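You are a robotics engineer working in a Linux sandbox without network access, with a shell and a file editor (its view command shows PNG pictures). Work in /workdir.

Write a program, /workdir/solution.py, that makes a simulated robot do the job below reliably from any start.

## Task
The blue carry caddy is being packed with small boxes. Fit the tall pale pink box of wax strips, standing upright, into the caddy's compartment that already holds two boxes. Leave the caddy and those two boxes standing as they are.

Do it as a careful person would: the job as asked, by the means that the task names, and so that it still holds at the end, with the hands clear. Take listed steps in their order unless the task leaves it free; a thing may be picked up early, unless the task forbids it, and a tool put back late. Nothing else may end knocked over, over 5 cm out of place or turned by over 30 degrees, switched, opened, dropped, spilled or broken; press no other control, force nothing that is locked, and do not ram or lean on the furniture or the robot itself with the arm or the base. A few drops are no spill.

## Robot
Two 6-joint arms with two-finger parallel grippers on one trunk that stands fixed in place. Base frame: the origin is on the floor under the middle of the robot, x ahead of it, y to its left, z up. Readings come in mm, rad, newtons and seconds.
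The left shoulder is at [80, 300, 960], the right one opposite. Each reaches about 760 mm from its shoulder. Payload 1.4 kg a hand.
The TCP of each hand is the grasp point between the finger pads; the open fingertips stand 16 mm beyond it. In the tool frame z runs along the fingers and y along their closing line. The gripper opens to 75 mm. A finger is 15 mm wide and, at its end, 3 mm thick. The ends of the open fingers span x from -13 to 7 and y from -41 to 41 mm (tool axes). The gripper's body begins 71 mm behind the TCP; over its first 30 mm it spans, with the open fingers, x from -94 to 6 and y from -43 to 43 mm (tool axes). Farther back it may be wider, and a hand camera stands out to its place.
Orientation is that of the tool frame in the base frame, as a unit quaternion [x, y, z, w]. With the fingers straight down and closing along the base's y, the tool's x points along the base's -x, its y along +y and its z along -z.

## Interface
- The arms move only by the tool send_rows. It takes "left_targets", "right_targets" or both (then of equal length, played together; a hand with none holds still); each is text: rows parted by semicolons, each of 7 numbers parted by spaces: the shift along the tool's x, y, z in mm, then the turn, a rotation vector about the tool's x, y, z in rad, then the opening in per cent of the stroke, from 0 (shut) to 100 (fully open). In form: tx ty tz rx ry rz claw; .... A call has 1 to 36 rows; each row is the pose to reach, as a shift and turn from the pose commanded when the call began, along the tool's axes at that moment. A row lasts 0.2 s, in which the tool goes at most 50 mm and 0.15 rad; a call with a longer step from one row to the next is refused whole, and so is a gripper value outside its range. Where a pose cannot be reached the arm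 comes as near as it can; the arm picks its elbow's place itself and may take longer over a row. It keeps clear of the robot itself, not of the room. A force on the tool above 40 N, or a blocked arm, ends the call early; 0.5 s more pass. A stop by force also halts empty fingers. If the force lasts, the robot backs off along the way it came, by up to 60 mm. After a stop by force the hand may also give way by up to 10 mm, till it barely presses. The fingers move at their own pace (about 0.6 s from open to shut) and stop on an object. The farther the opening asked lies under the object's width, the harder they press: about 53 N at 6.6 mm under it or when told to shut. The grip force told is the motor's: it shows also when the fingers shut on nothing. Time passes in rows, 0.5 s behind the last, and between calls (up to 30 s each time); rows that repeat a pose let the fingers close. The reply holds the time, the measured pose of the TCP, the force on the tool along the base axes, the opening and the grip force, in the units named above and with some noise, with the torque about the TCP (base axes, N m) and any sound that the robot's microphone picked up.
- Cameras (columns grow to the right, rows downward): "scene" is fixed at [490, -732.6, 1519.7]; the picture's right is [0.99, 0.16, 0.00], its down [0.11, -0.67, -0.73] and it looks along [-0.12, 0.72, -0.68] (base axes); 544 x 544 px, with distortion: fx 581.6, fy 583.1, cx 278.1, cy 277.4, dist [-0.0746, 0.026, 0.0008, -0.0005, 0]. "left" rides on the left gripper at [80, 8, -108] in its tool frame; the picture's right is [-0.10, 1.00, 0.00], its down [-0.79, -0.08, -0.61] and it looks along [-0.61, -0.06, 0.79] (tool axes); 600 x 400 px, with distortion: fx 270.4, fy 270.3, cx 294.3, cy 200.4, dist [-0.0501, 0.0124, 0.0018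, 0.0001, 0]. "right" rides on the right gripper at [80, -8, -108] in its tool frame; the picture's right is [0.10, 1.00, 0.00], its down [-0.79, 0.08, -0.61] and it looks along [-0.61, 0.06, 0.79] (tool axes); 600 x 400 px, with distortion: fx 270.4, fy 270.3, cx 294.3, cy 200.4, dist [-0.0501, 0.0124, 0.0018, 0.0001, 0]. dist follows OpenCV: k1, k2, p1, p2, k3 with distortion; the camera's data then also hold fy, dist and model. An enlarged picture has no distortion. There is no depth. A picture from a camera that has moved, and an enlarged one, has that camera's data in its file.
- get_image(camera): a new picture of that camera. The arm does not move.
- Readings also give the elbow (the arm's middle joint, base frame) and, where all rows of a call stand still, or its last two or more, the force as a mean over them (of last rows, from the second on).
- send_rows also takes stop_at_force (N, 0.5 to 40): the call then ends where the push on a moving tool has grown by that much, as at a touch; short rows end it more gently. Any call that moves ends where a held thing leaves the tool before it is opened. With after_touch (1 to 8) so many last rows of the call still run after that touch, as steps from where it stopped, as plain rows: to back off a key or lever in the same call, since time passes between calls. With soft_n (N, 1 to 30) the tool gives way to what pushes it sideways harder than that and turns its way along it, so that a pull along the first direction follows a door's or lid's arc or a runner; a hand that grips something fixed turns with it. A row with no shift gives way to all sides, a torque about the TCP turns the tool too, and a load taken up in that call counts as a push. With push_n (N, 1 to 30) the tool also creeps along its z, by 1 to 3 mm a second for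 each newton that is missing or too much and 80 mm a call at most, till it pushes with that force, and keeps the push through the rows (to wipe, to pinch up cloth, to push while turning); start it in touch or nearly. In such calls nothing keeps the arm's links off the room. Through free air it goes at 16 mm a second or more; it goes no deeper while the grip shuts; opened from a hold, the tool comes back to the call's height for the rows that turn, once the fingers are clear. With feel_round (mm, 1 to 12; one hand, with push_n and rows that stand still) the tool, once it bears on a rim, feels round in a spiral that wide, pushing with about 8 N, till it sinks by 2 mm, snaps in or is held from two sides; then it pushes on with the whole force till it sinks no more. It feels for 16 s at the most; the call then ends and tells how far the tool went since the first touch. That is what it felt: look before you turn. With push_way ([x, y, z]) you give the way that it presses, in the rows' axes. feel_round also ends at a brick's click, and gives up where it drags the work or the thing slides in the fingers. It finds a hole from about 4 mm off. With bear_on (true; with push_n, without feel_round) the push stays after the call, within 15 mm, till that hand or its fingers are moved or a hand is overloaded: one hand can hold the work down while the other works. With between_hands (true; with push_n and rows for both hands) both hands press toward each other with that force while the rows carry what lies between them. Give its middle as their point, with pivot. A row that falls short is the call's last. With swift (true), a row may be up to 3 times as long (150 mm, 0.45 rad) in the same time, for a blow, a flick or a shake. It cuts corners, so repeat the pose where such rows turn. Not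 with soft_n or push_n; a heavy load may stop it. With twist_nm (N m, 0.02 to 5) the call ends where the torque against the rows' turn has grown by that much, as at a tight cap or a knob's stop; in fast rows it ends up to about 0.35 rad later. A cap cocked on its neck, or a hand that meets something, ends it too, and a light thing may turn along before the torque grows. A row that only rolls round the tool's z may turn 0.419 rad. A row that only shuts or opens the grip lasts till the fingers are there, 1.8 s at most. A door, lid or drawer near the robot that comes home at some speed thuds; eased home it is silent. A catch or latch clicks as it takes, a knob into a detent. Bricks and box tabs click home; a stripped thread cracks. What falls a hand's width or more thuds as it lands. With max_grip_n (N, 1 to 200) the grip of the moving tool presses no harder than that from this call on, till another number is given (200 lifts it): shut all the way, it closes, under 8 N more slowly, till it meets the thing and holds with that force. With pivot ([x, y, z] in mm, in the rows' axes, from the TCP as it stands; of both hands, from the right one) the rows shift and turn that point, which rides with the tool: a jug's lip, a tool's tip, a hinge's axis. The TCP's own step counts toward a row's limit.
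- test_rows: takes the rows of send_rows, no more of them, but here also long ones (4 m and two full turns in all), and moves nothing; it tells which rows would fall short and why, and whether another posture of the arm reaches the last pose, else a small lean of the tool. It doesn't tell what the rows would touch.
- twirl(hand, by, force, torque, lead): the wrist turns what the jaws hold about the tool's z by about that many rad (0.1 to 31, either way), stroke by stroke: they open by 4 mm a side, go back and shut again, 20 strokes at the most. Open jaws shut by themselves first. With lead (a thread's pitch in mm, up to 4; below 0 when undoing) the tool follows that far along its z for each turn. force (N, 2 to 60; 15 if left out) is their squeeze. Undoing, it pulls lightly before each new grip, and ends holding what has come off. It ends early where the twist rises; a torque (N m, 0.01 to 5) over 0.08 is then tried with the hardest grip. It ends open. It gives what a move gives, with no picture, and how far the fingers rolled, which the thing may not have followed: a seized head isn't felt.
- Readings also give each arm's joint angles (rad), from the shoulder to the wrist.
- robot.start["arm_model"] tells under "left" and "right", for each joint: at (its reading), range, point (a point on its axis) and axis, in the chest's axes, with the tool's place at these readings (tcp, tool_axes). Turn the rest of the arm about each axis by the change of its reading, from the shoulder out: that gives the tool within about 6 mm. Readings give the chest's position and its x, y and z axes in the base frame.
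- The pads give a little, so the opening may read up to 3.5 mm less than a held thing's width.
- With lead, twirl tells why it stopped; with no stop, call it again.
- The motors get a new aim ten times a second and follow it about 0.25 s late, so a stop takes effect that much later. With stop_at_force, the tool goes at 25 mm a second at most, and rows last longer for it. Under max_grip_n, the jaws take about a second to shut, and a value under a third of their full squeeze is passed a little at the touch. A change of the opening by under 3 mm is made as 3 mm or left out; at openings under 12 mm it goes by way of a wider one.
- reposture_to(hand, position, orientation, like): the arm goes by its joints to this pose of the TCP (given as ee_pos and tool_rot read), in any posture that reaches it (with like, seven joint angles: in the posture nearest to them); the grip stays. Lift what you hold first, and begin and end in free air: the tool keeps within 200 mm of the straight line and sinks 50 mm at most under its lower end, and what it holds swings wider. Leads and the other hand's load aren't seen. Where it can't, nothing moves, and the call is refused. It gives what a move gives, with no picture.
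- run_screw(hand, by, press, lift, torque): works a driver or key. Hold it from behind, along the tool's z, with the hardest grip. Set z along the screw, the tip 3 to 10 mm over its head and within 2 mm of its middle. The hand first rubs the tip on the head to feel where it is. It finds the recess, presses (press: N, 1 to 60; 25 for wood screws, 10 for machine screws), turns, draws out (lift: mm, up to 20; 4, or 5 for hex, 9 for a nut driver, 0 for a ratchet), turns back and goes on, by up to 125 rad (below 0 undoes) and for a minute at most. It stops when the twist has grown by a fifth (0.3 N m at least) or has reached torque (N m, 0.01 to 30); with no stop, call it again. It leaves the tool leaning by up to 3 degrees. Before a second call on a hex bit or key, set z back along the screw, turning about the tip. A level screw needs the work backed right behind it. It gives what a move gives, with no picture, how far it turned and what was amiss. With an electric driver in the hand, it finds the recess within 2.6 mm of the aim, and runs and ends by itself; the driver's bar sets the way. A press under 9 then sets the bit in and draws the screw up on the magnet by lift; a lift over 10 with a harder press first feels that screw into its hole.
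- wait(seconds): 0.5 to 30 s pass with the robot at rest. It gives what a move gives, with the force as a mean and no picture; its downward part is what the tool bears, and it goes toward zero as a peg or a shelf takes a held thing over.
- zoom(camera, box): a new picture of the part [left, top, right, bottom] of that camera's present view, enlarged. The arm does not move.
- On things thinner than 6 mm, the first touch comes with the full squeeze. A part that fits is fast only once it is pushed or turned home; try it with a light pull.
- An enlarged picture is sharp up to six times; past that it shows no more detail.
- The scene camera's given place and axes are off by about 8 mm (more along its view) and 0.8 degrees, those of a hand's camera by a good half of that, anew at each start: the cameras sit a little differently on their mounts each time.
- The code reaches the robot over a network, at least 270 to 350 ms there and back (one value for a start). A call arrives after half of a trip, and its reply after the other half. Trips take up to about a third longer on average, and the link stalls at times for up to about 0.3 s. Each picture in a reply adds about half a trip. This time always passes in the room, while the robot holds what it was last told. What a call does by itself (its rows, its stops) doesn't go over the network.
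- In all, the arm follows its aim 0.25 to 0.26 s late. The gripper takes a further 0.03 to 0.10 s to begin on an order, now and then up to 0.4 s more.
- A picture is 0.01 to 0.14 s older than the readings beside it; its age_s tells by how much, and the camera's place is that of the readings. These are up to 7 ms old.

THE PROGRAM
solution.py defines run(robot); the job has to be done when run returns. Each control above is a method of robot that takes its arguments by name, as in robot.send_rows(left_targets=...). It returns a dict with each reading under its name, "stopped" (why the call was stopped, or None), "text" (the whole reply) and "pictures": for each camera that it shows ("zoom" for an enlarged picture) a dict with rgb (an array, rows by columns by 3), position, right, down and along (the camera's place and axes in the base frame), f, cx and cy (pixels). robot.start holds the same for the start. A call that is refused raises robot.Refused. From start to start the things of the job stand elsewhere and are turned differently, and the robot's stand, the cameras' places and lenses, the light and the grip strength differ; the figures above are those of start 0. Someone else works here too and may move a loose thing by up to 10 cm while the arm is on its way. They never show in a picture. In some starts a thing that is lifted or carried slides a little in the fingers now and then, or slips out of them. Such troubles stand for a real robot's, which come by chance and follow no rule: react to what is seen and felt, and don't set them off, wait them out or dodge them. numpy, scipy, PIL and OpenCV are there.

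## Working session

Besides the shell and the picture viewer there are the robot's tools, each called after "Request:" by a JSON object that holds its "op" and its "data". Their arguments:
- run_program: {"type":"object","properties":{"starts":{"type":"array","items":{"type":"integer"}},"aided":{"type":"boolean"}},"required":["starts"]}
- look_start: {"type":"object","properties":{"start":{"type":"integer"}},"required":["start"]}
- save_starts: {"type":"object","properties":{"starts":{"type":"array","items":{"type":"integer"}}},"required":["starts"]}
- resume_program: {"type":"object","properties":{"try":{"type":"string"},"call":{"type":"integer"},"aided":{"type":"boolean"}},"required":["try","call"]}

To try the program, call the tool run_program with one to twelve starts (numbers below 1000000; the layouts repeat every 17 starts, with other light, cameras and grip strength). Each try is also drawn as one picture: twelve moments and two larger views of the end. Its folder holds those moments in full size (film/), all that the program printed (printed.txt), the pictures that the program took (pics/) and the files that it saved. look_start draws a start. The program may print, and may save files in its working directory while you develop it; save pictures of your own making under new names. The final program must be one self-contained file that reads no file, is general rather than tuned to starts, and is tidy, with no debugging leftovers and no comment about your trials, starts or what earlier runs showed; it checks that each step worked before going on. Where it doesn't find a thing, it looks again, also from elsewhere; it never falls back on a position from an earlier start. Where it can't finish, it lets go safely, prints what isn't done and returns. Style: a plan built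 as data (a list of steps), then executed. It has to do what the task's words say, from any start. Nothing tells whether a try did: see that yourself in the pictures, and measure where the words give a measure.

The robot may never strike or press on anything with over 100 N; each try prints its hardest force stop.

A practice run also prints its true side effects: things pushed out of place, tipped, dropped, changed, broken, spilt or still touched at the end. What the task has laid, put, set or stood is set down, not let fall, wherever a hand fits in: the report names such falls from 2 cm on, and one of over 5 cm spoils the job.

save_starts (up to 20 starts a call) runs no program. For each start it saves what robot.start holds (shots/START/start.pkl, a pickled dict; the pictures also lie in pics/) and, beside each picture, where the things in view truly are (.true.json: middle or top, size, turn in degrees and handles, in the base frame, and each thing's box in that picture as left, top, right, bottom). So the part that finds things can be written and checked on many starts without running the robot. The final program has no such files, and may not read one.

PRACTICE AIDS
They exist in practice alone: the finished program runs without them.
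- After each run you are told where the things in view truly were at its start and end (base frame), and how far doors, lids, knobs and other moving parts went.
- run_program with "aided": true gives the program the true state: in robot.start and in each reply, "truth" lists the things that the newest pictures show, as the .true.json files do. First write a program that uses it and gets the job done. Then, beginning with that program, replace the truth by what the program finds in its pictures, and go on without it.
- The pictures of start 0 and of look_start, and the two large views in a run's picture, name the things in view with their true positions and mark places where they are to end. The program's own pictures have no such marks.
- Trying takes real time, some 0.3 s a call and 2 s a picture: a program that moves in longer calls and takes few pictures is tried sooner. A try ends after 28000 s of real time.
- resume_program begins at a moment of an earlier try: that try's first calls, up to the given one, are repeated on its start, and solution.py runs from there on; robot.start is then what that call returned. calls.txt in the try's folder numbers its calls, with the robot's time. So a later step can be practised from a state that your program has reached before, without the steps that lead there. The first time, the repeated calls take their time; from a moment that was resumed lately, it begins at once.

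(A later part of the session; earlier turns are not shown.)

Request:
{"op": "run_program", "data": {"starts": [123,124,125,126,127,128,129,130]}}

```text
start 123: the program ran to its end; ended at 100 s after 53 calls; force stops 0; side effects: none; picture: runs/024_start123/film.png
truly, at the start (base frame, mm): wax strips box middle [367.0, 199.0, 917.0], turned 177.0 degrees; caddy top [538.0, -70.0, 854.0], turned -90.0 degrees; tumble dryer start button middle [262.0, -265.0, 760.0], slid to -0.0 (shut 0.0, open 2.0); tumble dryer water tank middle [336.0, 178.0, 768.0], slid to 0.0 (shut 0.0, open 200.0); tumble dryer power button middle [262.0, -160.0, 760.0], slid to -0.0 (shut 0.0, open 2.0); spray bottle middle [470.0, 500.0, 985.0], turned -90.0 degrees; cotton buds box middle [538.0, -180.0, 896.0], turned -90.0 degrees; contact lenses box middle [650.0, 210.0, 875.0], turned -90.0 degrees; cotton buds box middle [538.0, 40.0, 896.0], turned -90.0 degrees; tumble dryer program dial middle [254.0, -5.0, 776.0], turned to 0.0 degrees (shut 0.0, open 315.0); carry caddy middle [597.0, -70.0, 955.0], turned -90.0 degrees; washing machine program dial middle [274.0, 635.0, 776.0], turned to 0.0 degrees (shut 0.0, open 315.0)
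truly, at the end (base frame, mm): wax strips box middle [544.0, -76.0, 921.0], turned 151.0 degrees; spray bottle trigger middle [470.0, 537.0, 1075.0], turned to -0.0 degrees (shut 0.0, open 20.0); spray bottle middle [470.0, 500.0, 985.0], turned -90.0 degrees; cotton buds box middle [539.0, -180.0, 896.0], turned -90.0 degrees; tumble dryer power button middle [262.0, -160.0, 760.0], slid to -0.0 (shut 0.0, open 2.0); washing machine power button middle [282.0, 480.0, 760.0], slid to -0.0 (shut 0.0, open 2.0); tumble dryer program dial middle [254.0, -5.0, 776.0], turned to 0.0 degrees (shut 0.0, open 315.0); tumble dryer water tank middle [336.0, 178.0, 768.0], slid to 0.0 (shut 0.0, open 200.0); carry caddy middle [597.0, -70.0, 955.0], turned -90.0 degrees; washing machine program dial middle [274.0, 635.0, 776.0], turned to 0.0 degrees (shut 0.0, open 315.0); cotton buds box middle [539.0, 40.0, 896.0], turned -90.0 degrees
truly, parts that move: tumble dryer start button slides from 0 (shut) to 2 (open) mm: -0 at the start, -0 to -0 on the way, -0 at the end; tumble dryer water tank slides from 0 (shut) to 200 (open) mm: 0 at the start, 0 to 0 on the way, 0 at the end; tumble dryer power button slides from 0 (shut) to 2 (open) mm: -0 at the start, -0 to -0 on the way, -0 at the end; tumble dryer program dial turns from 0 (shut) to 315 (open) degrees: 0 at the start, 0 to 0 on the way, 0 at the end; washing machine program dial turns from 0 (shut) to 315 (open) degrees: 0 at the start, 0 to 0 on the way, 0 at the end; spray bottle trigger turns from 0 (shut) to 20 (open) degrees: -0 at the start, -0 to -0 on the way, -0 at the end; washing machine power button slides from 0 (shut) to 2 (open) mm: -0 at the start, -0 to -0 on the way, -0 at the end
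Done: the box of wax strips stands between the two boxes in the caddy.

start 124: the program ran to its end; ended at 177 s after 91 calls; force stops 0; side effects: none; picture: runs/024_start124/film.png
truly, at the start (base frame, mm): wax strips box middle [540.0, 151.0, 917.0], turned -160.0 degrees; caddy top [625.0, -170.0, 854.0], turned -90.0 degrees; washing machine start button middle [332.0, 275.0, 760.0], slid to -0.0 (shut 0.0, open 2.0); tumble dryer power button middle [312.0, -260.0, 760.0], slid to -0.0 (shut 0.0, open 2.0); washing machine power button middle [332.0, 380.0, 760.0], slid to -0.0 (shut 0.0, open 2.0); spray bottle middle [520.0, 400.0, 985.0], turned -90.0 degrees; cotton buds box middle [625.0, -280.0, 896.0], turned -90.0 degrees; tumble dryer program dial middle [304.0, -105.0, 776.0], turned to 0.0 degrees (shut 0.0, open 315.0); tumble dryer water tank middle [386.0, 78.0, 768.0], slid to 0.0 (shut 0.0, open 200.0); carry caddy middle [684.0, -170.0, 955.0], turned -90.0 degrees; cotton buds box middle [625.0, -60.0, 896.0], turned -90.0 degrees; contact lenses box middle [737.0, 110.0, 875.0], turned -90.0 degrees; squeegee middle [600.0, 650.0, 862.0], turned -90.0 degrees
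truly, at the end (base frame, mm): wax strips box middle [631.0, -168.0, 921.0], turned -170.0 degrees; caddy top [626.0, -170.0, 854.0], turned -90.0 degrees; spray bottle trigger middle [520.0, 437.0, 1075.0], turned to -0.0 degrees (shut 0.0, open 20.0); spray bottle middle [520.0, 400.0, 985.0], turned -90.0 degrees; tumble dryer power button middle [312.0, -260.0, 760.0], slid to -0.0 (shut 0.0, open 2.0); tumble dryer program dial middle [304.0, -105.0, 776.0], turned to 0.0 degrees (shut 0.0, open 315.0); washing machine power button middle [332.0, 380.0, 760.0], slid to -0.0 (shut 0.0, open 2.0); washing machine start button middle [332.0, 275.0, 760.0], slid to -0.0 (shut 0.0, open 2.0); tumble dryer start button middle [312.0, -365.0, 760.0], slid to -0.0 (shut 0.0, open 2.0); washing machine program dial middle [324.0, 535.0, 776.0], turned to 0.0 degrees (shut 0.0, open 315.0); cotton buds box middle [626.0, -280.0, 896.0], turned -90.0 degrees; cotton buds box middle [626.0, -60.0, 896.0], turned -90.0 degrees
truly, parts that move: washing machine start button slides from 0 (shut) to 2 (open) mm: -0 at the start, -0 to -0 on the way, -0 at the end; tumble dryer power button slides from 0 (shut) to 2 (open) mm: -0 at the start, -0 to -0 on the way, -0 at the end; washing machine power button slides from 0 (shut) to 2 (open) mm: -0 at the start, -0 to -0 on the way, -0 at the end; tumble dryer program dial turns from 0 (shut) to 315 (open) degrees: 0 at the start, 0 to 0 on the way, 0 at the end; tumble dryer water tank slides from 0 (shut) to 200 (open) mm: 0 at the start, 0 to 0 on the way, 0 at the end; tumble dryer start button slides from 0 (shut) to 2 (open) mm: -0 at the start, -0 to -0 on the way, -0 at the end; spray bottle trigger turns from 0 (shut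) to 20 (open) degrees: -0 at the start, -0 to -0 on the way, -0 at the end; washing machine program dial turns from 0 (shut) to 315 (open) degrees: 0 at the start, 0 to 0 on the way, 0 at the end
Done: the box of wax strips stands between the two boxes in the caddy.

start 125: the program ran to its end; ended at 88 s after 49 calls; force stops 0; side effects: none; picture: runs/024_start125/film.png
truly, at the start (base frame, mm): wax strips box middle [438.0, 98.0, 917.0], turned -108.0 degrees; caddy top [591.0, -184.0, 854.0], turned -90.0 degrees; washing machine start button middle [382.0, 325.0, 760.0], slid to -0.0 (shut 0.0, open 2.0); tumble dryer start button middle [362.0, -315.0, 760.0], slid to -0.0 (shut 0.0, open 2.0); tumble dryer power button middle [362.0, -210.0, 760.0], slid to -0.0 (shut 0.0, open 2.0); washing machine power button middle [382.0, 430.0, 760.0], slid to -0.0 (shut 0.0, open 2.0); cotton buds box middle [591.0, -294.0, 896.0], turned -90.0 degrees; tumble dryer water tank middle [436.0, 128.0, 768.0], slid to 0.0 (shut 0.0, open 200.0); spray bottle middle [570.0, 450.0, 985.0], turned -90.0 degrees; tumble dryer program dial middle [354.0, -55.0, 776.0], turned to 0.0 degrees (shut 0.0, open 315.0); carry caddy middle [650.0, -184.0, 955.0], turned -90.0 degrees; cotton buds box middle [591.0, -74.0, 896.0], turned -90.0 degrees; contact lenses box middle [703.0, 96.0, 875.0], turned -90.0 degrees
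truly, at the end (base frame, mm): wax strips box middle [598.0, -183.0, 921.0], turned 179.0 degrees; caddy top [592.0, -184.0, 854.0], turned -90.0 degrees; spray bottle trigger middle [570.0, 487.0, 1075.0], turned to -0.0 degrees (shut 0.0, open 20.0); spray bottle middle [570.0, 450.0, 985.0], turned -90.0 degrees; tumble dryer power button middle [362.0, -210.0, 760.0], slid to -0.0 (shut 0.0, open 2.0); washing machine start button middle [382.0, 325.0, 760.0], slid to -0.0 (shut 0.0, open 2.0); washing machine power button middle [382.0, 430.0, 760.0], slid to -0.0 (shut 0.0, open 2.0); tumble dryer start button middle [362.0, -315.0, 760.0], slid to -0.0 (shut 0.0, open 2.0); tumble dryer program dial middle [354.0, -55.0, 776.0], turned to 0.0 degrees (shut 0.0, open 315.0); cotton buds box middle [592.0, -294.0, 896.0], turned -90.0 degrees; washing machine program dial middle [374.0, 585.0, 776.0], turned to 0.0 degrees (shut 0.0, open 315.0); cotton buds box middle [592.0, -74.0, 896.0], turned -90.0 degrees; carry caddy middle [650.0, -184.0, 955.0], turned -90.0 degrees; tumble dryer water tank middle [436.0, 128.0, 768.0], slid to 0.0 (shut 0.0, open 200.0)
truly, parts that move: washing machine start button slides from 0 (shut) to 2 (open) mm: -0 at the start, -0 to -0 on the way, -0 at the end; tumble dryer start button slides from 0 (shut) to 2 (open) mm: -0 at the start, -0 to -0 on the way, -0 at the end; tumble dryer power button slides from 0 (shut) to 2 (open) mm: -0 at the start, -0 to -0 on the way, -0 at the end; washing machine power button slides from 0 (shut) to 2 (open) mm: -0 at the start, -0 to -0 on the way, -0 at the end; tumble dryer water tank slides from 0 (shut) to 200 (open) mm: 0 at the start, 0 to 0 on the way, 0 at the end; tumble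 dryer program dial turns from 0 (shut) to 315 (open) degrees: 0 at the start, 0 to 0 on the way, 0 at the end; spray bottle trigger turns from 0 (shut) to 20 (open) degrees: -0 at the start, -0 to -0 on the way, -0 at the end; washing machine program dial turns from 0 (shut) to 315 (open) degrees: 0 at the start, 0 to 0 on the way, 0 at the end
Done: the box of wax strips stands between the two boxes in the caddy.

start 126: the program ran to its end; ended at 93 s after 50 calls; force stops 0; side effects: none; picture: runs/024_start126/film.png
truly, at the start (base frame, mm): wax strips box middle [508.0, 28.0, 917.0], turned 34.0 degrees; washing machine start button middle [332.0, 275.0, 760.0], slid to -0.0 (shut 0.0, open 2.0); tumble dryer power button middle [312.0, -260.0, 760.0], slid to -0.0 (shut 0.0, open 2.0); washing machine power button middle [332.0, 380.0, 760.0], slid to -0.0 (shut 0.0, open 2.0); spray bottle middle [520.0, 400.0, 985.0], turned -90.0 degrees; tumble dryer program dial middle [304.0, -105.0, 776.0], turned to 0.0 degrees (shut 0.0, open 315.0); tumble dryer water tank middle [386.0, 78.0, 768.0], slid to 0.0 (shut 0.0, open 200.0); cotton buds box middle [651.0, -280.0, 896.0], turned -90.0 degrees; spray bottle trigger middle [520.0, 437.0, 1075.0], turned to -0.0 degrees (shut 0.0, open 20.0); washing machine program dial middle [324.0, 535.0, 776.0], turned to 0.0 degrees (shut 0.0, open 315.0); carry caddy middle [710.0, -170.0, 955.0], turned -90.0 degrees; cotton buds box middle [651.0, -60.0, 896.0], turned -90.0 degrees; contact lenses box middle [763.0, 110.0, 875.0], turned -90.0 degrees; squeegee middle [600.0, 650.0, 862.0], turned -90.0 degrees
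truly, at the end (base frame, mm): wax strips box middle [663.0, -168.0, 921.0], turned -1.0 degrees; spray bottle trigger middle [520.0, 437.0, 1075.0], turned to -0.0 degrees (shut 0.0, open 20.0); spray bottle middle [520.0, 400.0, 985.0], turned -90.0 degrees; washing machine power button middle [332.0, 380.0, 760.0], slid to -0.0 (shut 0.0, open 2.0); tumble dryer power button middle [312.0, -260.0, 760.0], slid to -0.0 (shut 0.0, open 2.0); tumble dryer program dial middle [304.0, -105.0, 776.0], turned to 0.0 degrees (shut 0.0, open 315.0); washing machine start button middle [332.0, 275.0, 760.0], slid to -0.0 (shut 0.0, open 2.0); washing machine program dial middle [324.0, 535.0, 776.0], turned to 0.0 degrees (shut 0.0, open 315.0); tumble dryer start button middle [312.0, -365.0, 760.0], slid to -0.0 (shut 0.0, open 2.0); cotton buds box middle [652.0, -280.0, 896.0], turned -90.0 degrees; tumble dryer water tank middle [386.0, 78.0, 768.0], slid to 0.0 (shut 0.0, open 200.0)
truly, parts that move: washing machine start button slides from 0 (shut) to 2 (open) mm: -0 at the start, -0 to -0 on the way, -0 at the end; tumble dryer power button slides from 0 (shut) to 2 (open) mm: -0 at the start, -0 to -0 on the way, -0 at the end; washing machine power button slides from 0 (shut) to 2 (open) mm: -0 at the start, -0 to -0 on the way, -0 at the end; tumble dryer program dial turns from 0 (shut) to 315 (open) degrees: 0 at the start, 0 to 0 on the way, 0 at the end; tumble dryer water tank slides from 0 (shut) to 200 (open) mm: 0 at the start, 0 to 0 on the way, 0 at the end; spray bottle trigger turns from 0 (shut) to 20 (open) degrees: -0 at the start, -0 to -0 on the way, -0 at the end; washing machine program dial turns from 0 (shut) to 315 (open) degrees: 0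 at the start, 0 to 0 on the way, 0 at the end; tumble dryer start button slides from 0 (shut) to 2 (open) mm: -0 at the start, -0 to -0 on the way, -0 at the end
Done: the box of wax strips stands between the two boxes in the caddy.

start 127: the program ran to its end; ended at 87 s after 49 calls; force stops 0; side effects: none; picture: runs/024_start127/film.png
truly, at the start (base frame, mm): wax strips box middle [449.0, 48.0, 917.0], turned 29.0 degrees; caddy top [491.0, -232.0, 854.0], turned -90.0 degrees; washing machine start button middle [282.0, 275.0, 760.0], slid to -0.0 (shut 0.0, open 2.0); tumble dryer power button middle [262.0, -260.0, 760.0], slid to -0.0 (shut 0.0, open 2.0); tumble dryer start button middle [262.0, -365.0, 760.0], slid to -0.0 (shut 0.0, open 2.0); washing machine power button middle [282.0, 380.0, 760.0], slid to -0.0 (shut 0.0, open 2.0); cotton buds box middle [491.0, -342.0, 896.0], turned -90.0 degrees; spray bottle middle [470.0, 400.0, 985.0], turned -90.0 degrees; tumble dryer program dial middle [254.0, -105.0, 776.0], turned to 0.0 degrees (shut 0.0, open 315.0); tumble dryer water tank middle [336.0, 78.0, 768.0], slid to 0.0 (shut 0.0, open 200.0); carry caddy middle [550.0, -232.0, 955.0], turned -90.0 degrees; cotton buds box middle [491.0, -122.0, 896.0], turned -90.0 degrees; washing machine program dial middle [274.0, 535.0, 776.0], turned to 0.0 degrees (shut 0.0, open 315.0); spray bottle trigger middle [470.0, 437.0, 1075.0], turned to -0.0 degrees (shut 0.0, open 20.0); contact lenses box middle [603.0, 48.0, 875.0], turned -90.0 degrees; squeegee middle [550.0, 650.0, 862.0], turned -90.0 degrees
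truly, at the end (base frame, mm): wax strips box middle [498.0, -232.0, 921.0], turned 0.0 degrees; caddy top [492.0, -232.0, 854.0], turned -90.0 degrees; spray bottle trigger middle [470.0, 437.0, 1075.0], turned to -0.0 degrees (shut 0.0, open 20.0); spray bottle middle [470.0, 400.0, 985.0], turned -90.0 degrees; cotton buds box middle [492.0, -342.0, 896.0], turned -90.0 degrees; cotton buds box middle [492.0, -122.0, 896.0], turned -90.0 degrees; carry caddy middle [550.0, -232.0, 955.0], turned -90.0 degrees; washing machine power button middle [282.0, 380.0, 760.0], slid to -0.0 (shut 0.0, open 2.0); tumble dryer power button middle [262.0, -260.0, 760.0], slid to -0.0 (shut 0.0, open 2.0); tumble dryer program dial middle [254.0, -105.0, 776.0], turned to 0.0 degrees (shut 0.0, open 315.0); washing machine start button middle [282.0, 275.0, 760.0], slid to -0.0 (shut 0.0, open 2.0); tumble dryer start button middle [262.0, -365.0, 760.0], slid to -0.0 (shut 0.0, open 2.0); tumble dryer water tank middle [336.0, 78.0, 768.0], slid to 0.0 (shut 0.0, open 200.0)
truly, parts that move: washing machine start button slides from 0 (shut) to 2 (open) mm: -0 at the start, -0 to -0 on the way, -0 at the end; tumble dryer power button slides from 0 (shut) to 2 (open) mm: -0 at the start, -0 to -0 on the way, -0 at the end; tumble dryer start button slides from 0 (shut) to 2 (open) mm: -0 at the start, -0 to -0 on the way, -0 at the end; washing machine power button slides from 0 (shut) to 2 (open) mm: -0 at the start, -0 to -0 on the way, -0 at the end; tumble dryer program dial turns from 0 (shut) to 315 (open) degrees: 0 at the start, 0 to 0 on the way, 0 at the end; tumble dryer water tank slides from 0 (shut) to 200 (open) mm: 0 at the start, 0 to 0 on the way, 0 at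 the end; washing machine program dial turns from 0 (shut) to 315 (open) degrees: 0 at the start, 0 to 0 on the way, 0 at the end; spray bottle trigger turns from 0 (shut) to 20 (open) degrees: -0 at the start, -0 to -0 on the way, -0 at the end
Done: the box of wax strips stands between the two boxes in the caddy.

start 128: the program ran to its end; ended at 98 s after 53 calls; force stops 0; side effects: none; picture: runs/024_start128/film.png
truly, at the start (base frame, mm): wax strips box middle [435.0, 218.0, 917.0], turned -148.0 degrees; caddy top [447.0, -120.0, 854.0], turned -90.0 degrees; washing machine start button middle [332.0, 325.0, 760.0], slid to -0.0 (shut 0.0, open 2.0); tumble dryer start button middle [312.0, -315.0, 760.0], slid to -0.0 (shut 0.0, open 2.0); washing machine power button middle [332.0, 430.0, 760.0], slid to -0.0 (shut 0.0, open 2.0); cotton buds box middle [447.0, -230.0, 896.0], turned -90.0 degrees; tumble dryer water tank middle [386.0, 128.0, 768.0], slid to 0.0 (shut 0.0, open 200.0); tumble dryer power button middle [312.0, -210.0, 760.0], slid to -0.0 (shut 0.0, open 2.0); spray bottle middle [520.0, 450.0, 985.0], turned -90.0 degrees; contact lenses box middle [559.0, 160.0, 875.0], turned -90.0 degrees; washing machine program dial middle [324.0, 585.0, 776.0], turned to 0.0 degrees (shut 0.0, open 315.0); carry caddy middle [506.0, -120.0, 955.0], turned -90.0 degrees; cotton buds box middle [447.0, -10.0, 896.0], turned -90.0 degrees; tumble dryer program dial middle [304.0, -55.0, 776.0], turned to 0.0 degrees (shut 0.0, open 315.0)
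truly, at the end (base frame, mm): wax strips box middle [450.0, -119.0, 921.0], turned 149.0 degrees; cotton buds box middle [448.0, -230.0, 896.0], turned -90.0 degrees; spray bottle trigger middle [520.0, 487.0, 1075.0], turned to -0.0 degrees (shut 0.0, open 20.0); spray bottle middle [520.0, 450.0, 985.0], turned -90.0 degrees; carry caddy middle [506.0, -120.0, 955.0], turned -90.0 degrees; washing machine power button middle [332.0, 430.0, 760.0], slid to -0.0 (shut 0.0, open 2.0); cotton buds box middle [448.0, -10.0, 896.0], turned -90.0 degrees; washing machine start button middle [332.0, 325.0, 760.0], slid to -0.0 (shut 0.0, open 2.0); tumble dryer program dial middle [304.0, -55.0, 776.0], turned to 0.0 degrees (shut 0.0, open 315.0); washing machine program dial middle [324.0, 585.0, 776.0], turned to 0.0 degrees (shut 0.0, open 315.0); contact lenses box middle [559.0, 160.0, 875.0], turned -90.0 degrees; tumble dryer water tank middle [386.0, 128.0, 768.0], slid to 0.0 (shut 0.0, open 200.0)
truly, parts that move: washing machine start button slides from 0 (shut) to 2 (open) mm: -0 at the start, -0 to -0 on the way, -0 at the end; tumble dryer start button slides from 0 (shut) to 2 (open) mm: -0 at the start, -0 to -0 on the way, -0 at the end; washing machine power button slides from 0 (shut) to 2 (open) mm: -0 at the start, -0 to -0 on the way, -0 at the end; tumble dryer water tank slides from 0 (shut) to 200 (open) mm: 0 at the start, 0 to 0 on the way, 0 at the end; tumble dryer power button slides from 0 (shut) to 2 (open) mm: -0 at the start, -0 to -0 on the way, -0 at the end; washing machine program dial turns from 0 (shut) to 315 (open) degrees: 0 at the start, 0 to 0 on the way, 0 at the end; tumble dryer program dial turns from 0 (shut) to 315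 (open) degrees: 0 at the start, 0 to 0 on the way, 0 at the end; spray bottle trigger turns from 0 (shut) to 20 (open) degrees: -0 at the start, -0 to -0 on the way, -0 at the end
Done: the box of wax strips stands between the two boxes in the caddy.

start 129: the program ran to its end; ended at 160 s after 86 calls; force stops 0; side effects: none; picture: runs/024_start129/film.png
truly, at the start (base frame, mm): wax strips box middle [360.0, 231.0, 917.0], turned -69.0 degrees; caddy top [435.0, -70.0, 854.0], turned -90.0 degrees; washing machine start button middle [332.0, 375.0, 760.0], slid to -0.0 (shut 0.0, open 2.0); tumble dryer water tank middle [386.0, 178.0, 768.0], slid to 0.0 (shut 0.0, open 200.0); contact lenses box middle [547.0, 210.0, 875.0], turned -90.0 degrees; tumble dryer start button middle [312.0, -265.0, 760.0], slid to -0.0 (shut 0.0, open 2.0); cotton buds box middle [435.0, -180.0, 896.0], turned -90.0 degrees; spray bottle middle [520.0, 500.0, 985.0], turned -90.0 degrees; cotton buds box middle [435.0, 40.0, 896.0], turned -90.0 degrees; tumble dryer power button middle [312.0, -160.0, 760.0], slid to -0.0 (shut 0.0, open 2.0); spray bottle trigger middle [520.0, 537.0, 1075.0], turned to -0.0 degrees (shut 0.0, open 20.0); tumble dryer program dial middle [304.0, -5.0, 776.0], turned to 0.0 degrees (shut 0.0, open 315.0); carry caddy middle [494.0, -70.0, 955.0], turned -90.0 degrees; washing machine program dial middle [324.0, 635.0, 776.0], turned to 0.0 degrees (shut 0.0, open 315.0)
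truly, at the end (base frame, mm): wax strips box middle [436.0, -73.0, 921.0], turned 0.0 degrees; cotton buds box middle [436.0, -180.0, 896.0], turned -90.0 degrees; spray bottle trigger middle [520.0, 537.0, 1075.0], turned to -0.0 degrees (shut 0.0, open 20.0); spray bottle middle [520.0, 500.0, 985.0], turned -90.0 degrees; carry caddy middle [494.0, -70.0, 955.0], turned -90.0 degrees; tumble dryer start button middle [312.0, -265.0, 760.0], slid to -0.0 (shut 0.0, open 2.0); tumble dryer power button middle [312.0, -160.0, 760.0], slid to -0.0 (shut 0.0, open 2.0); washing machine start button middle [332.0, 375.0, 760.0], slid to -0.0 (shut 0.0, open 2.0); washing machine power button middle [332.0, 480.0, 760.0], slid to -0.0 (shut 0.0, open 2.0); cotton buds box middle [436.0, 40.0, 896.0], turned -90.0 degrees; tumble dryer program dial middle [304.0, -5.0, 776.0], turned to 0.0 degrees (shut 0.0, open 315.0); contact lenses box middle [547.0, 210.0, 875.0], turned -90.0 degrees; tumble dryer water tank middle [386.0, 178.0, 768.0], slid to 0.0 (shut 0.0, open 200.0); washing machine program dial middle [324.0, 635.0, 776.0], turned to 0.0 degrees (shut 0.0, open 315.0)
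truly, parts that move: washing machine start button slides from 0 (shut) to 2 (open) mm: -0 at the start, -0 to -0 on the way, -0 at the end; tumble dryer water tank slides from 0 (shut) to 200 (open) mm: 0 at the start, 0 to 0 on the way, 0 at the end; tumble dryer start button slides from 0 (shut) to 2 (open) mm: -0 at the start, -0 to -0 on the way, -0 at the end; tumble dryer power button slides from 0 (shut) to 2 (open) mm: -0 at the start, -0 to -0 on the way, -0 at the end; spray bottle trigger turns from 0 (shut) to 20 (open) degrees: -0 at the start, -0 to -0 on the way, -0 at the end; tumble dryer program dial turns from 0 (shut) to 315 (open) degrees: 0 at the start, 0 to 0 on the way, 0 at the end; washing machine program dial turns from 0 (shut) to 315 (open) degrees: 0 at the start, 0 to 0 on the way, 0 at the end; washing machine power button slides from 0 (shut) to 2 (open) mm: -0 at the start, -0 to -0 on the way, -0 at the end
Done: the box of wax strips stands between the two boxes in the caddy.

start 130: the program ran to its end; ended at 169 s after 88 calls; force stops 0; side effects: none; picture: runs/024_start130/film.png
truly, at the start (base frame, mm): wax strips box middle [457.0, 204.0, 917.0], turned -113.0 degrees; caddy top [438.0, -120.0, 854.0], turned -90.0 degrees; washing machine start button middle [332.0, 325.0, 760.0], slid to -0.0 (shut 0.0, open 2.0); tumble dryer start button middle [312.0, -315.0, 760.0], slid to -0.0 (shut 0.0, open 2.0); washing machine power button middle [332.0, 430.0, 760.0], slid to -0.0 (shut 0.0, open 2.0); cotton buds box middle [438.0, -230.0, 896.0], turned -90.0 degrees; tumble dryer water tank middle [386.0, 128.0, 768.0], slid to 0.0 (shut 0.0, open 200.0); tumble dryer power button middle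 [312.0, -210.0, 760.0], slid to -0.0 (shut 0.0, open 2.0); spray bottle middle [520.0, 450.0, 985.0], turned -90.0 degrees; contact lenses box middle [550.0, 160.0, 875.0], turned -90.0 degrees; washing machine program dial middle [324.0, 585.0, 776.0], turned to 0.0 degrees (shut 0.0, open 315.0); carry caddy middle [497.0, -120.0, 955.0], turned -90.0 degrees; cotton buds box middle [438.0, -10.0, 896.0], turned -90.0 degrees; tumble dryer program dial middle [304.0, -55.0, 776.0], turned to 0.0 degrees (shut 0.0, open 315.0)
truly, at the end (base frame, mm): wax strips box middle [440.0, -120.0, 921.0], turned 160.0 degrees; caddy top [439.0, -120.0, 854.0], turned -90.0 degrees; cotton buds box middle [439.0, -230.0, 896.0], turned -90.0 degrees; spray bottle trigger middle [520.0, 487.0, 1075.0], turned to -0.0 degrees (shut 0.0, open 20.0); spray bottle middle [520.0, 450.0, 985.0], turned -90.0 degrees; carry caddy middle [497.0, -120.0, 955.0], turned -90.0 degrees; cotton buds box middle [439.0, -10.0, 896.0], turned -90.0 degrees; washing machine power button middle [332.0, 430.0, 760.0], slid to -0.0 (shut 0.0, open 2.0); washing machine start button middle [332.0, 325.0, 760.0], slid to -0.0 (shut 0.0, open 2.0); tumble dryer program dial middle [304.0, -55.0, 776.0], turned to 0.0 degrees (shut 0.0, open 315.0); washing machine program dial middle [324.0, 585.0, 776.0], turned to 0.0 degrees (shut 0.0, open 315.0); contact lenses box middle [550.0, 160.0, 875.0], turned -90.0 degrees; tumble dryer water tank middle [386.0, 128.0, 768.0], slid to 0.0 (shut 0.0, open 200.0)
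truly, parts that move: washing machine start button slides from 0 (shut) to 2 (open) mm: -0 at the start, -0 to -0 on the way, -0 at the end; tumble dryer start button slides from 0 (shut) to 2 (open) mm: -0 at the start, -0 to -0 on the way, -0 at the end; washing machine power button slides from 0 (shut) to 2 (open) mm: -0 at the start, -0 to -0 on the way, -0 at the end; tumble dryer water tank slides from 0 (shut) to 200 (open) mm: 0 at the start, 0 to 0 on the way, 0 at the end; tumble dryer power button slides from 0 (shut) to 2 (open) mm: -0 at the start, -0 to -0 on the way, -0 at the end; washing machine program dial turns from 0 (shut) to 315 (open) degrees: 0 at the start, 0 to 0 on the way, 0 at the end; tumble dryer program dial turns from 0 (shut) to 315 (open) degrees: 0 at the start, 0 to 0 on the way, 0 at the end; spray bottle trigger turns from 0 (shut) to 20 (open) degrees: -0 at the start, -0 to -0 on the way, -0 at the end
Done: the box of wax strips stands between the two boxes in the caddy.
```

```bash
cd /workdir && md5sum solution.py dev/final_b.py && wc -l solution.py && python3 -m py_compile solution.py && ls runs | tail -20 && ls runs/024_start130 && grep -n -i -E "open\(|pickle|imread|np\.load|truth|DEV|debug" solution.py
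```

```text
2937c61b48ff8d5ee2640509b1ecab94  solution.py
2937c61b48ff8d5ee2640509b1ecab94  dev/final_b.py
1071 solution.py
021_start46
022_start103
022_start105
023_start114
023_start115
023_start116
023_start117
023_start118
023_start119
023_start120
023_start121
023_start122
024_start123
024_start124
024_start125
024_start126
024_start127
024_start128
024_start129
024_start130
calls.txt
film
film.png
pics
printed.txt
solution.py
199:    """Standard deviations of a pose: along, and (in degrees) about, the three axes."""
```

```bash
cd /workdir && for d in runs/023_* runs/024_*; do echo "== $d"; cat $d/printed.txt | tail -8; done
```

```text
== runs/023_start114
Done: the box of wax strips stands between the two boxes in the caddy.
== runs/023_start115
Done: the box of wax strips stands between the two boxes in the caddy.
== runs/023_start116
Done: the box of wax strips stands between the two boxes in the caddy.
== runs/023_start117
Done: the box of wax strips stands between the two boxes in the caddy.
== runs/023_start118
Done: the box of wax strips stands between the two boxes in the caddy.
== runs/023_start119
Done: the box of wax strips stands between the two boxes in the caddy.
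== runs/023_start120
Done: the box of wax strips stands between the two boxes in the caddy.
== runs/023_start121
Done: the box of wax strips stands between the two boxes in the caddy.
== runs/023_start122
Done: the box of wax strips stands between the two boxes in the caddy.
== runs/024_start123
Done: the box of wax strips stands between the two boxes in the caddy.
== runs/024_start124
Done: the box of wax strips stands between the two boxes in the caddy.
== runs/024_start125
Done: the box of wax strips stands between the two boxes in the caddy.
== runs/024_start126
Done: the box of wax strips stands between the two boxes in the caddy.
== runs/024_start127
Done: the box of wax strips stands between the two boxes in the caddy.
== runs/024_start128
Done: the box of wax strips stands between the two boxes in the caddy.
== runs/024_start129
Done: the box of wax strips stands between the two boxes in the caddy.
== runs/024_start130
Done: the box of wax strips stands between the two boxes in the caddy.
```

View /workdir/runs/024_start130/film.png

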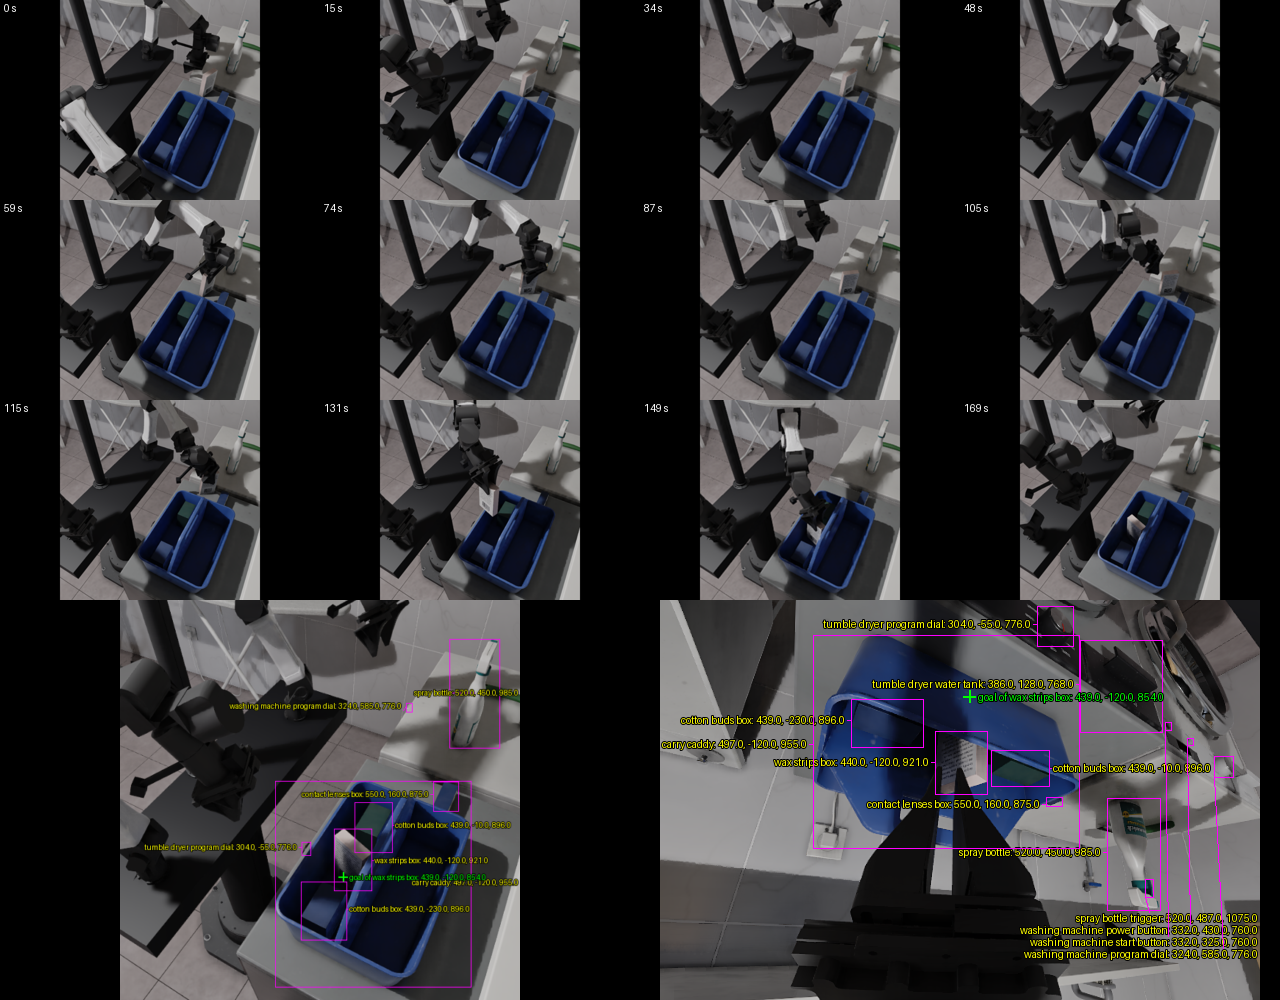

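```bash
cd /workdir && md5sum runs/023_*/solution.py runs/024_*/solution.py | awk '{print $1}' | sort | uniq -c; grep -n -E "^\s*#" solution.py | head -60; sed -n 1,30p solution.py
```

```text
     17 2937c61b48ff8d5ee2640509b1ecab94
33:# ---------------------------------------------------------------- poses and shapes
196:# ---------------------------------------------------------------- fitting shapes to pictures
478:# ---------------------------------------------------------------- choosing a way to carry the box
491:# The grasps to choose from: the hand's tilt, how far beyond the box's middle and below its top it grips, how
492:# far behind and above that it waits, and how high it lifts the box to turn it.  A deep grasp is the surest,
493:# a short one asks the least reach, and a low one suits a cramped wrist.
608:# ---------------------------------------------------------------- the arms
706:# ---------------------------------------------------------------- the job
732:    # Finding the things.
843:    # Picking the box up.
899:    # Carrying it.
992:# ---------------------------------------------------------------- the plan
994:# A step is its name, its action and that action's arguments.
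"""Stand the box of wax strips in the caddy, between the two boxes that are packed there.

The things are found by fitting their known shapes to the edges in the pictures.  The same fit
tells where a hand truly is, so the last stretch of every approach is steered by its camera and
the scene camera together.
Lengths are in mm and angles in rad; a pose is a 4 x 4 matrix.
"""
import copy
import itertools
from collections import namedtuple

import cv2
import numpy as np
from scipy.spatial import ConvexHull
from scipy.spatial.transform import Rotation

DEG = np.pi / 180
HANDS = ("left", "right")

WORKTOP = 850.0
WAX_SIZE = np.array([75.0, 25.0, 135.0])
PACKED_SIZE = np.array([80.0, 50.0, 85.0])
CADDY_FLOOR, CADDY_RIM, CADDY_HANDLE = 4.0, 115.0, 208.5
COMPARTMENT_LENGTH = 310.0
COMPARTMENT_MIDDLE = 59.0       # from the divider
STROKE = 75.0


class Trouble(Exception):
    """A step did not work out."""
```

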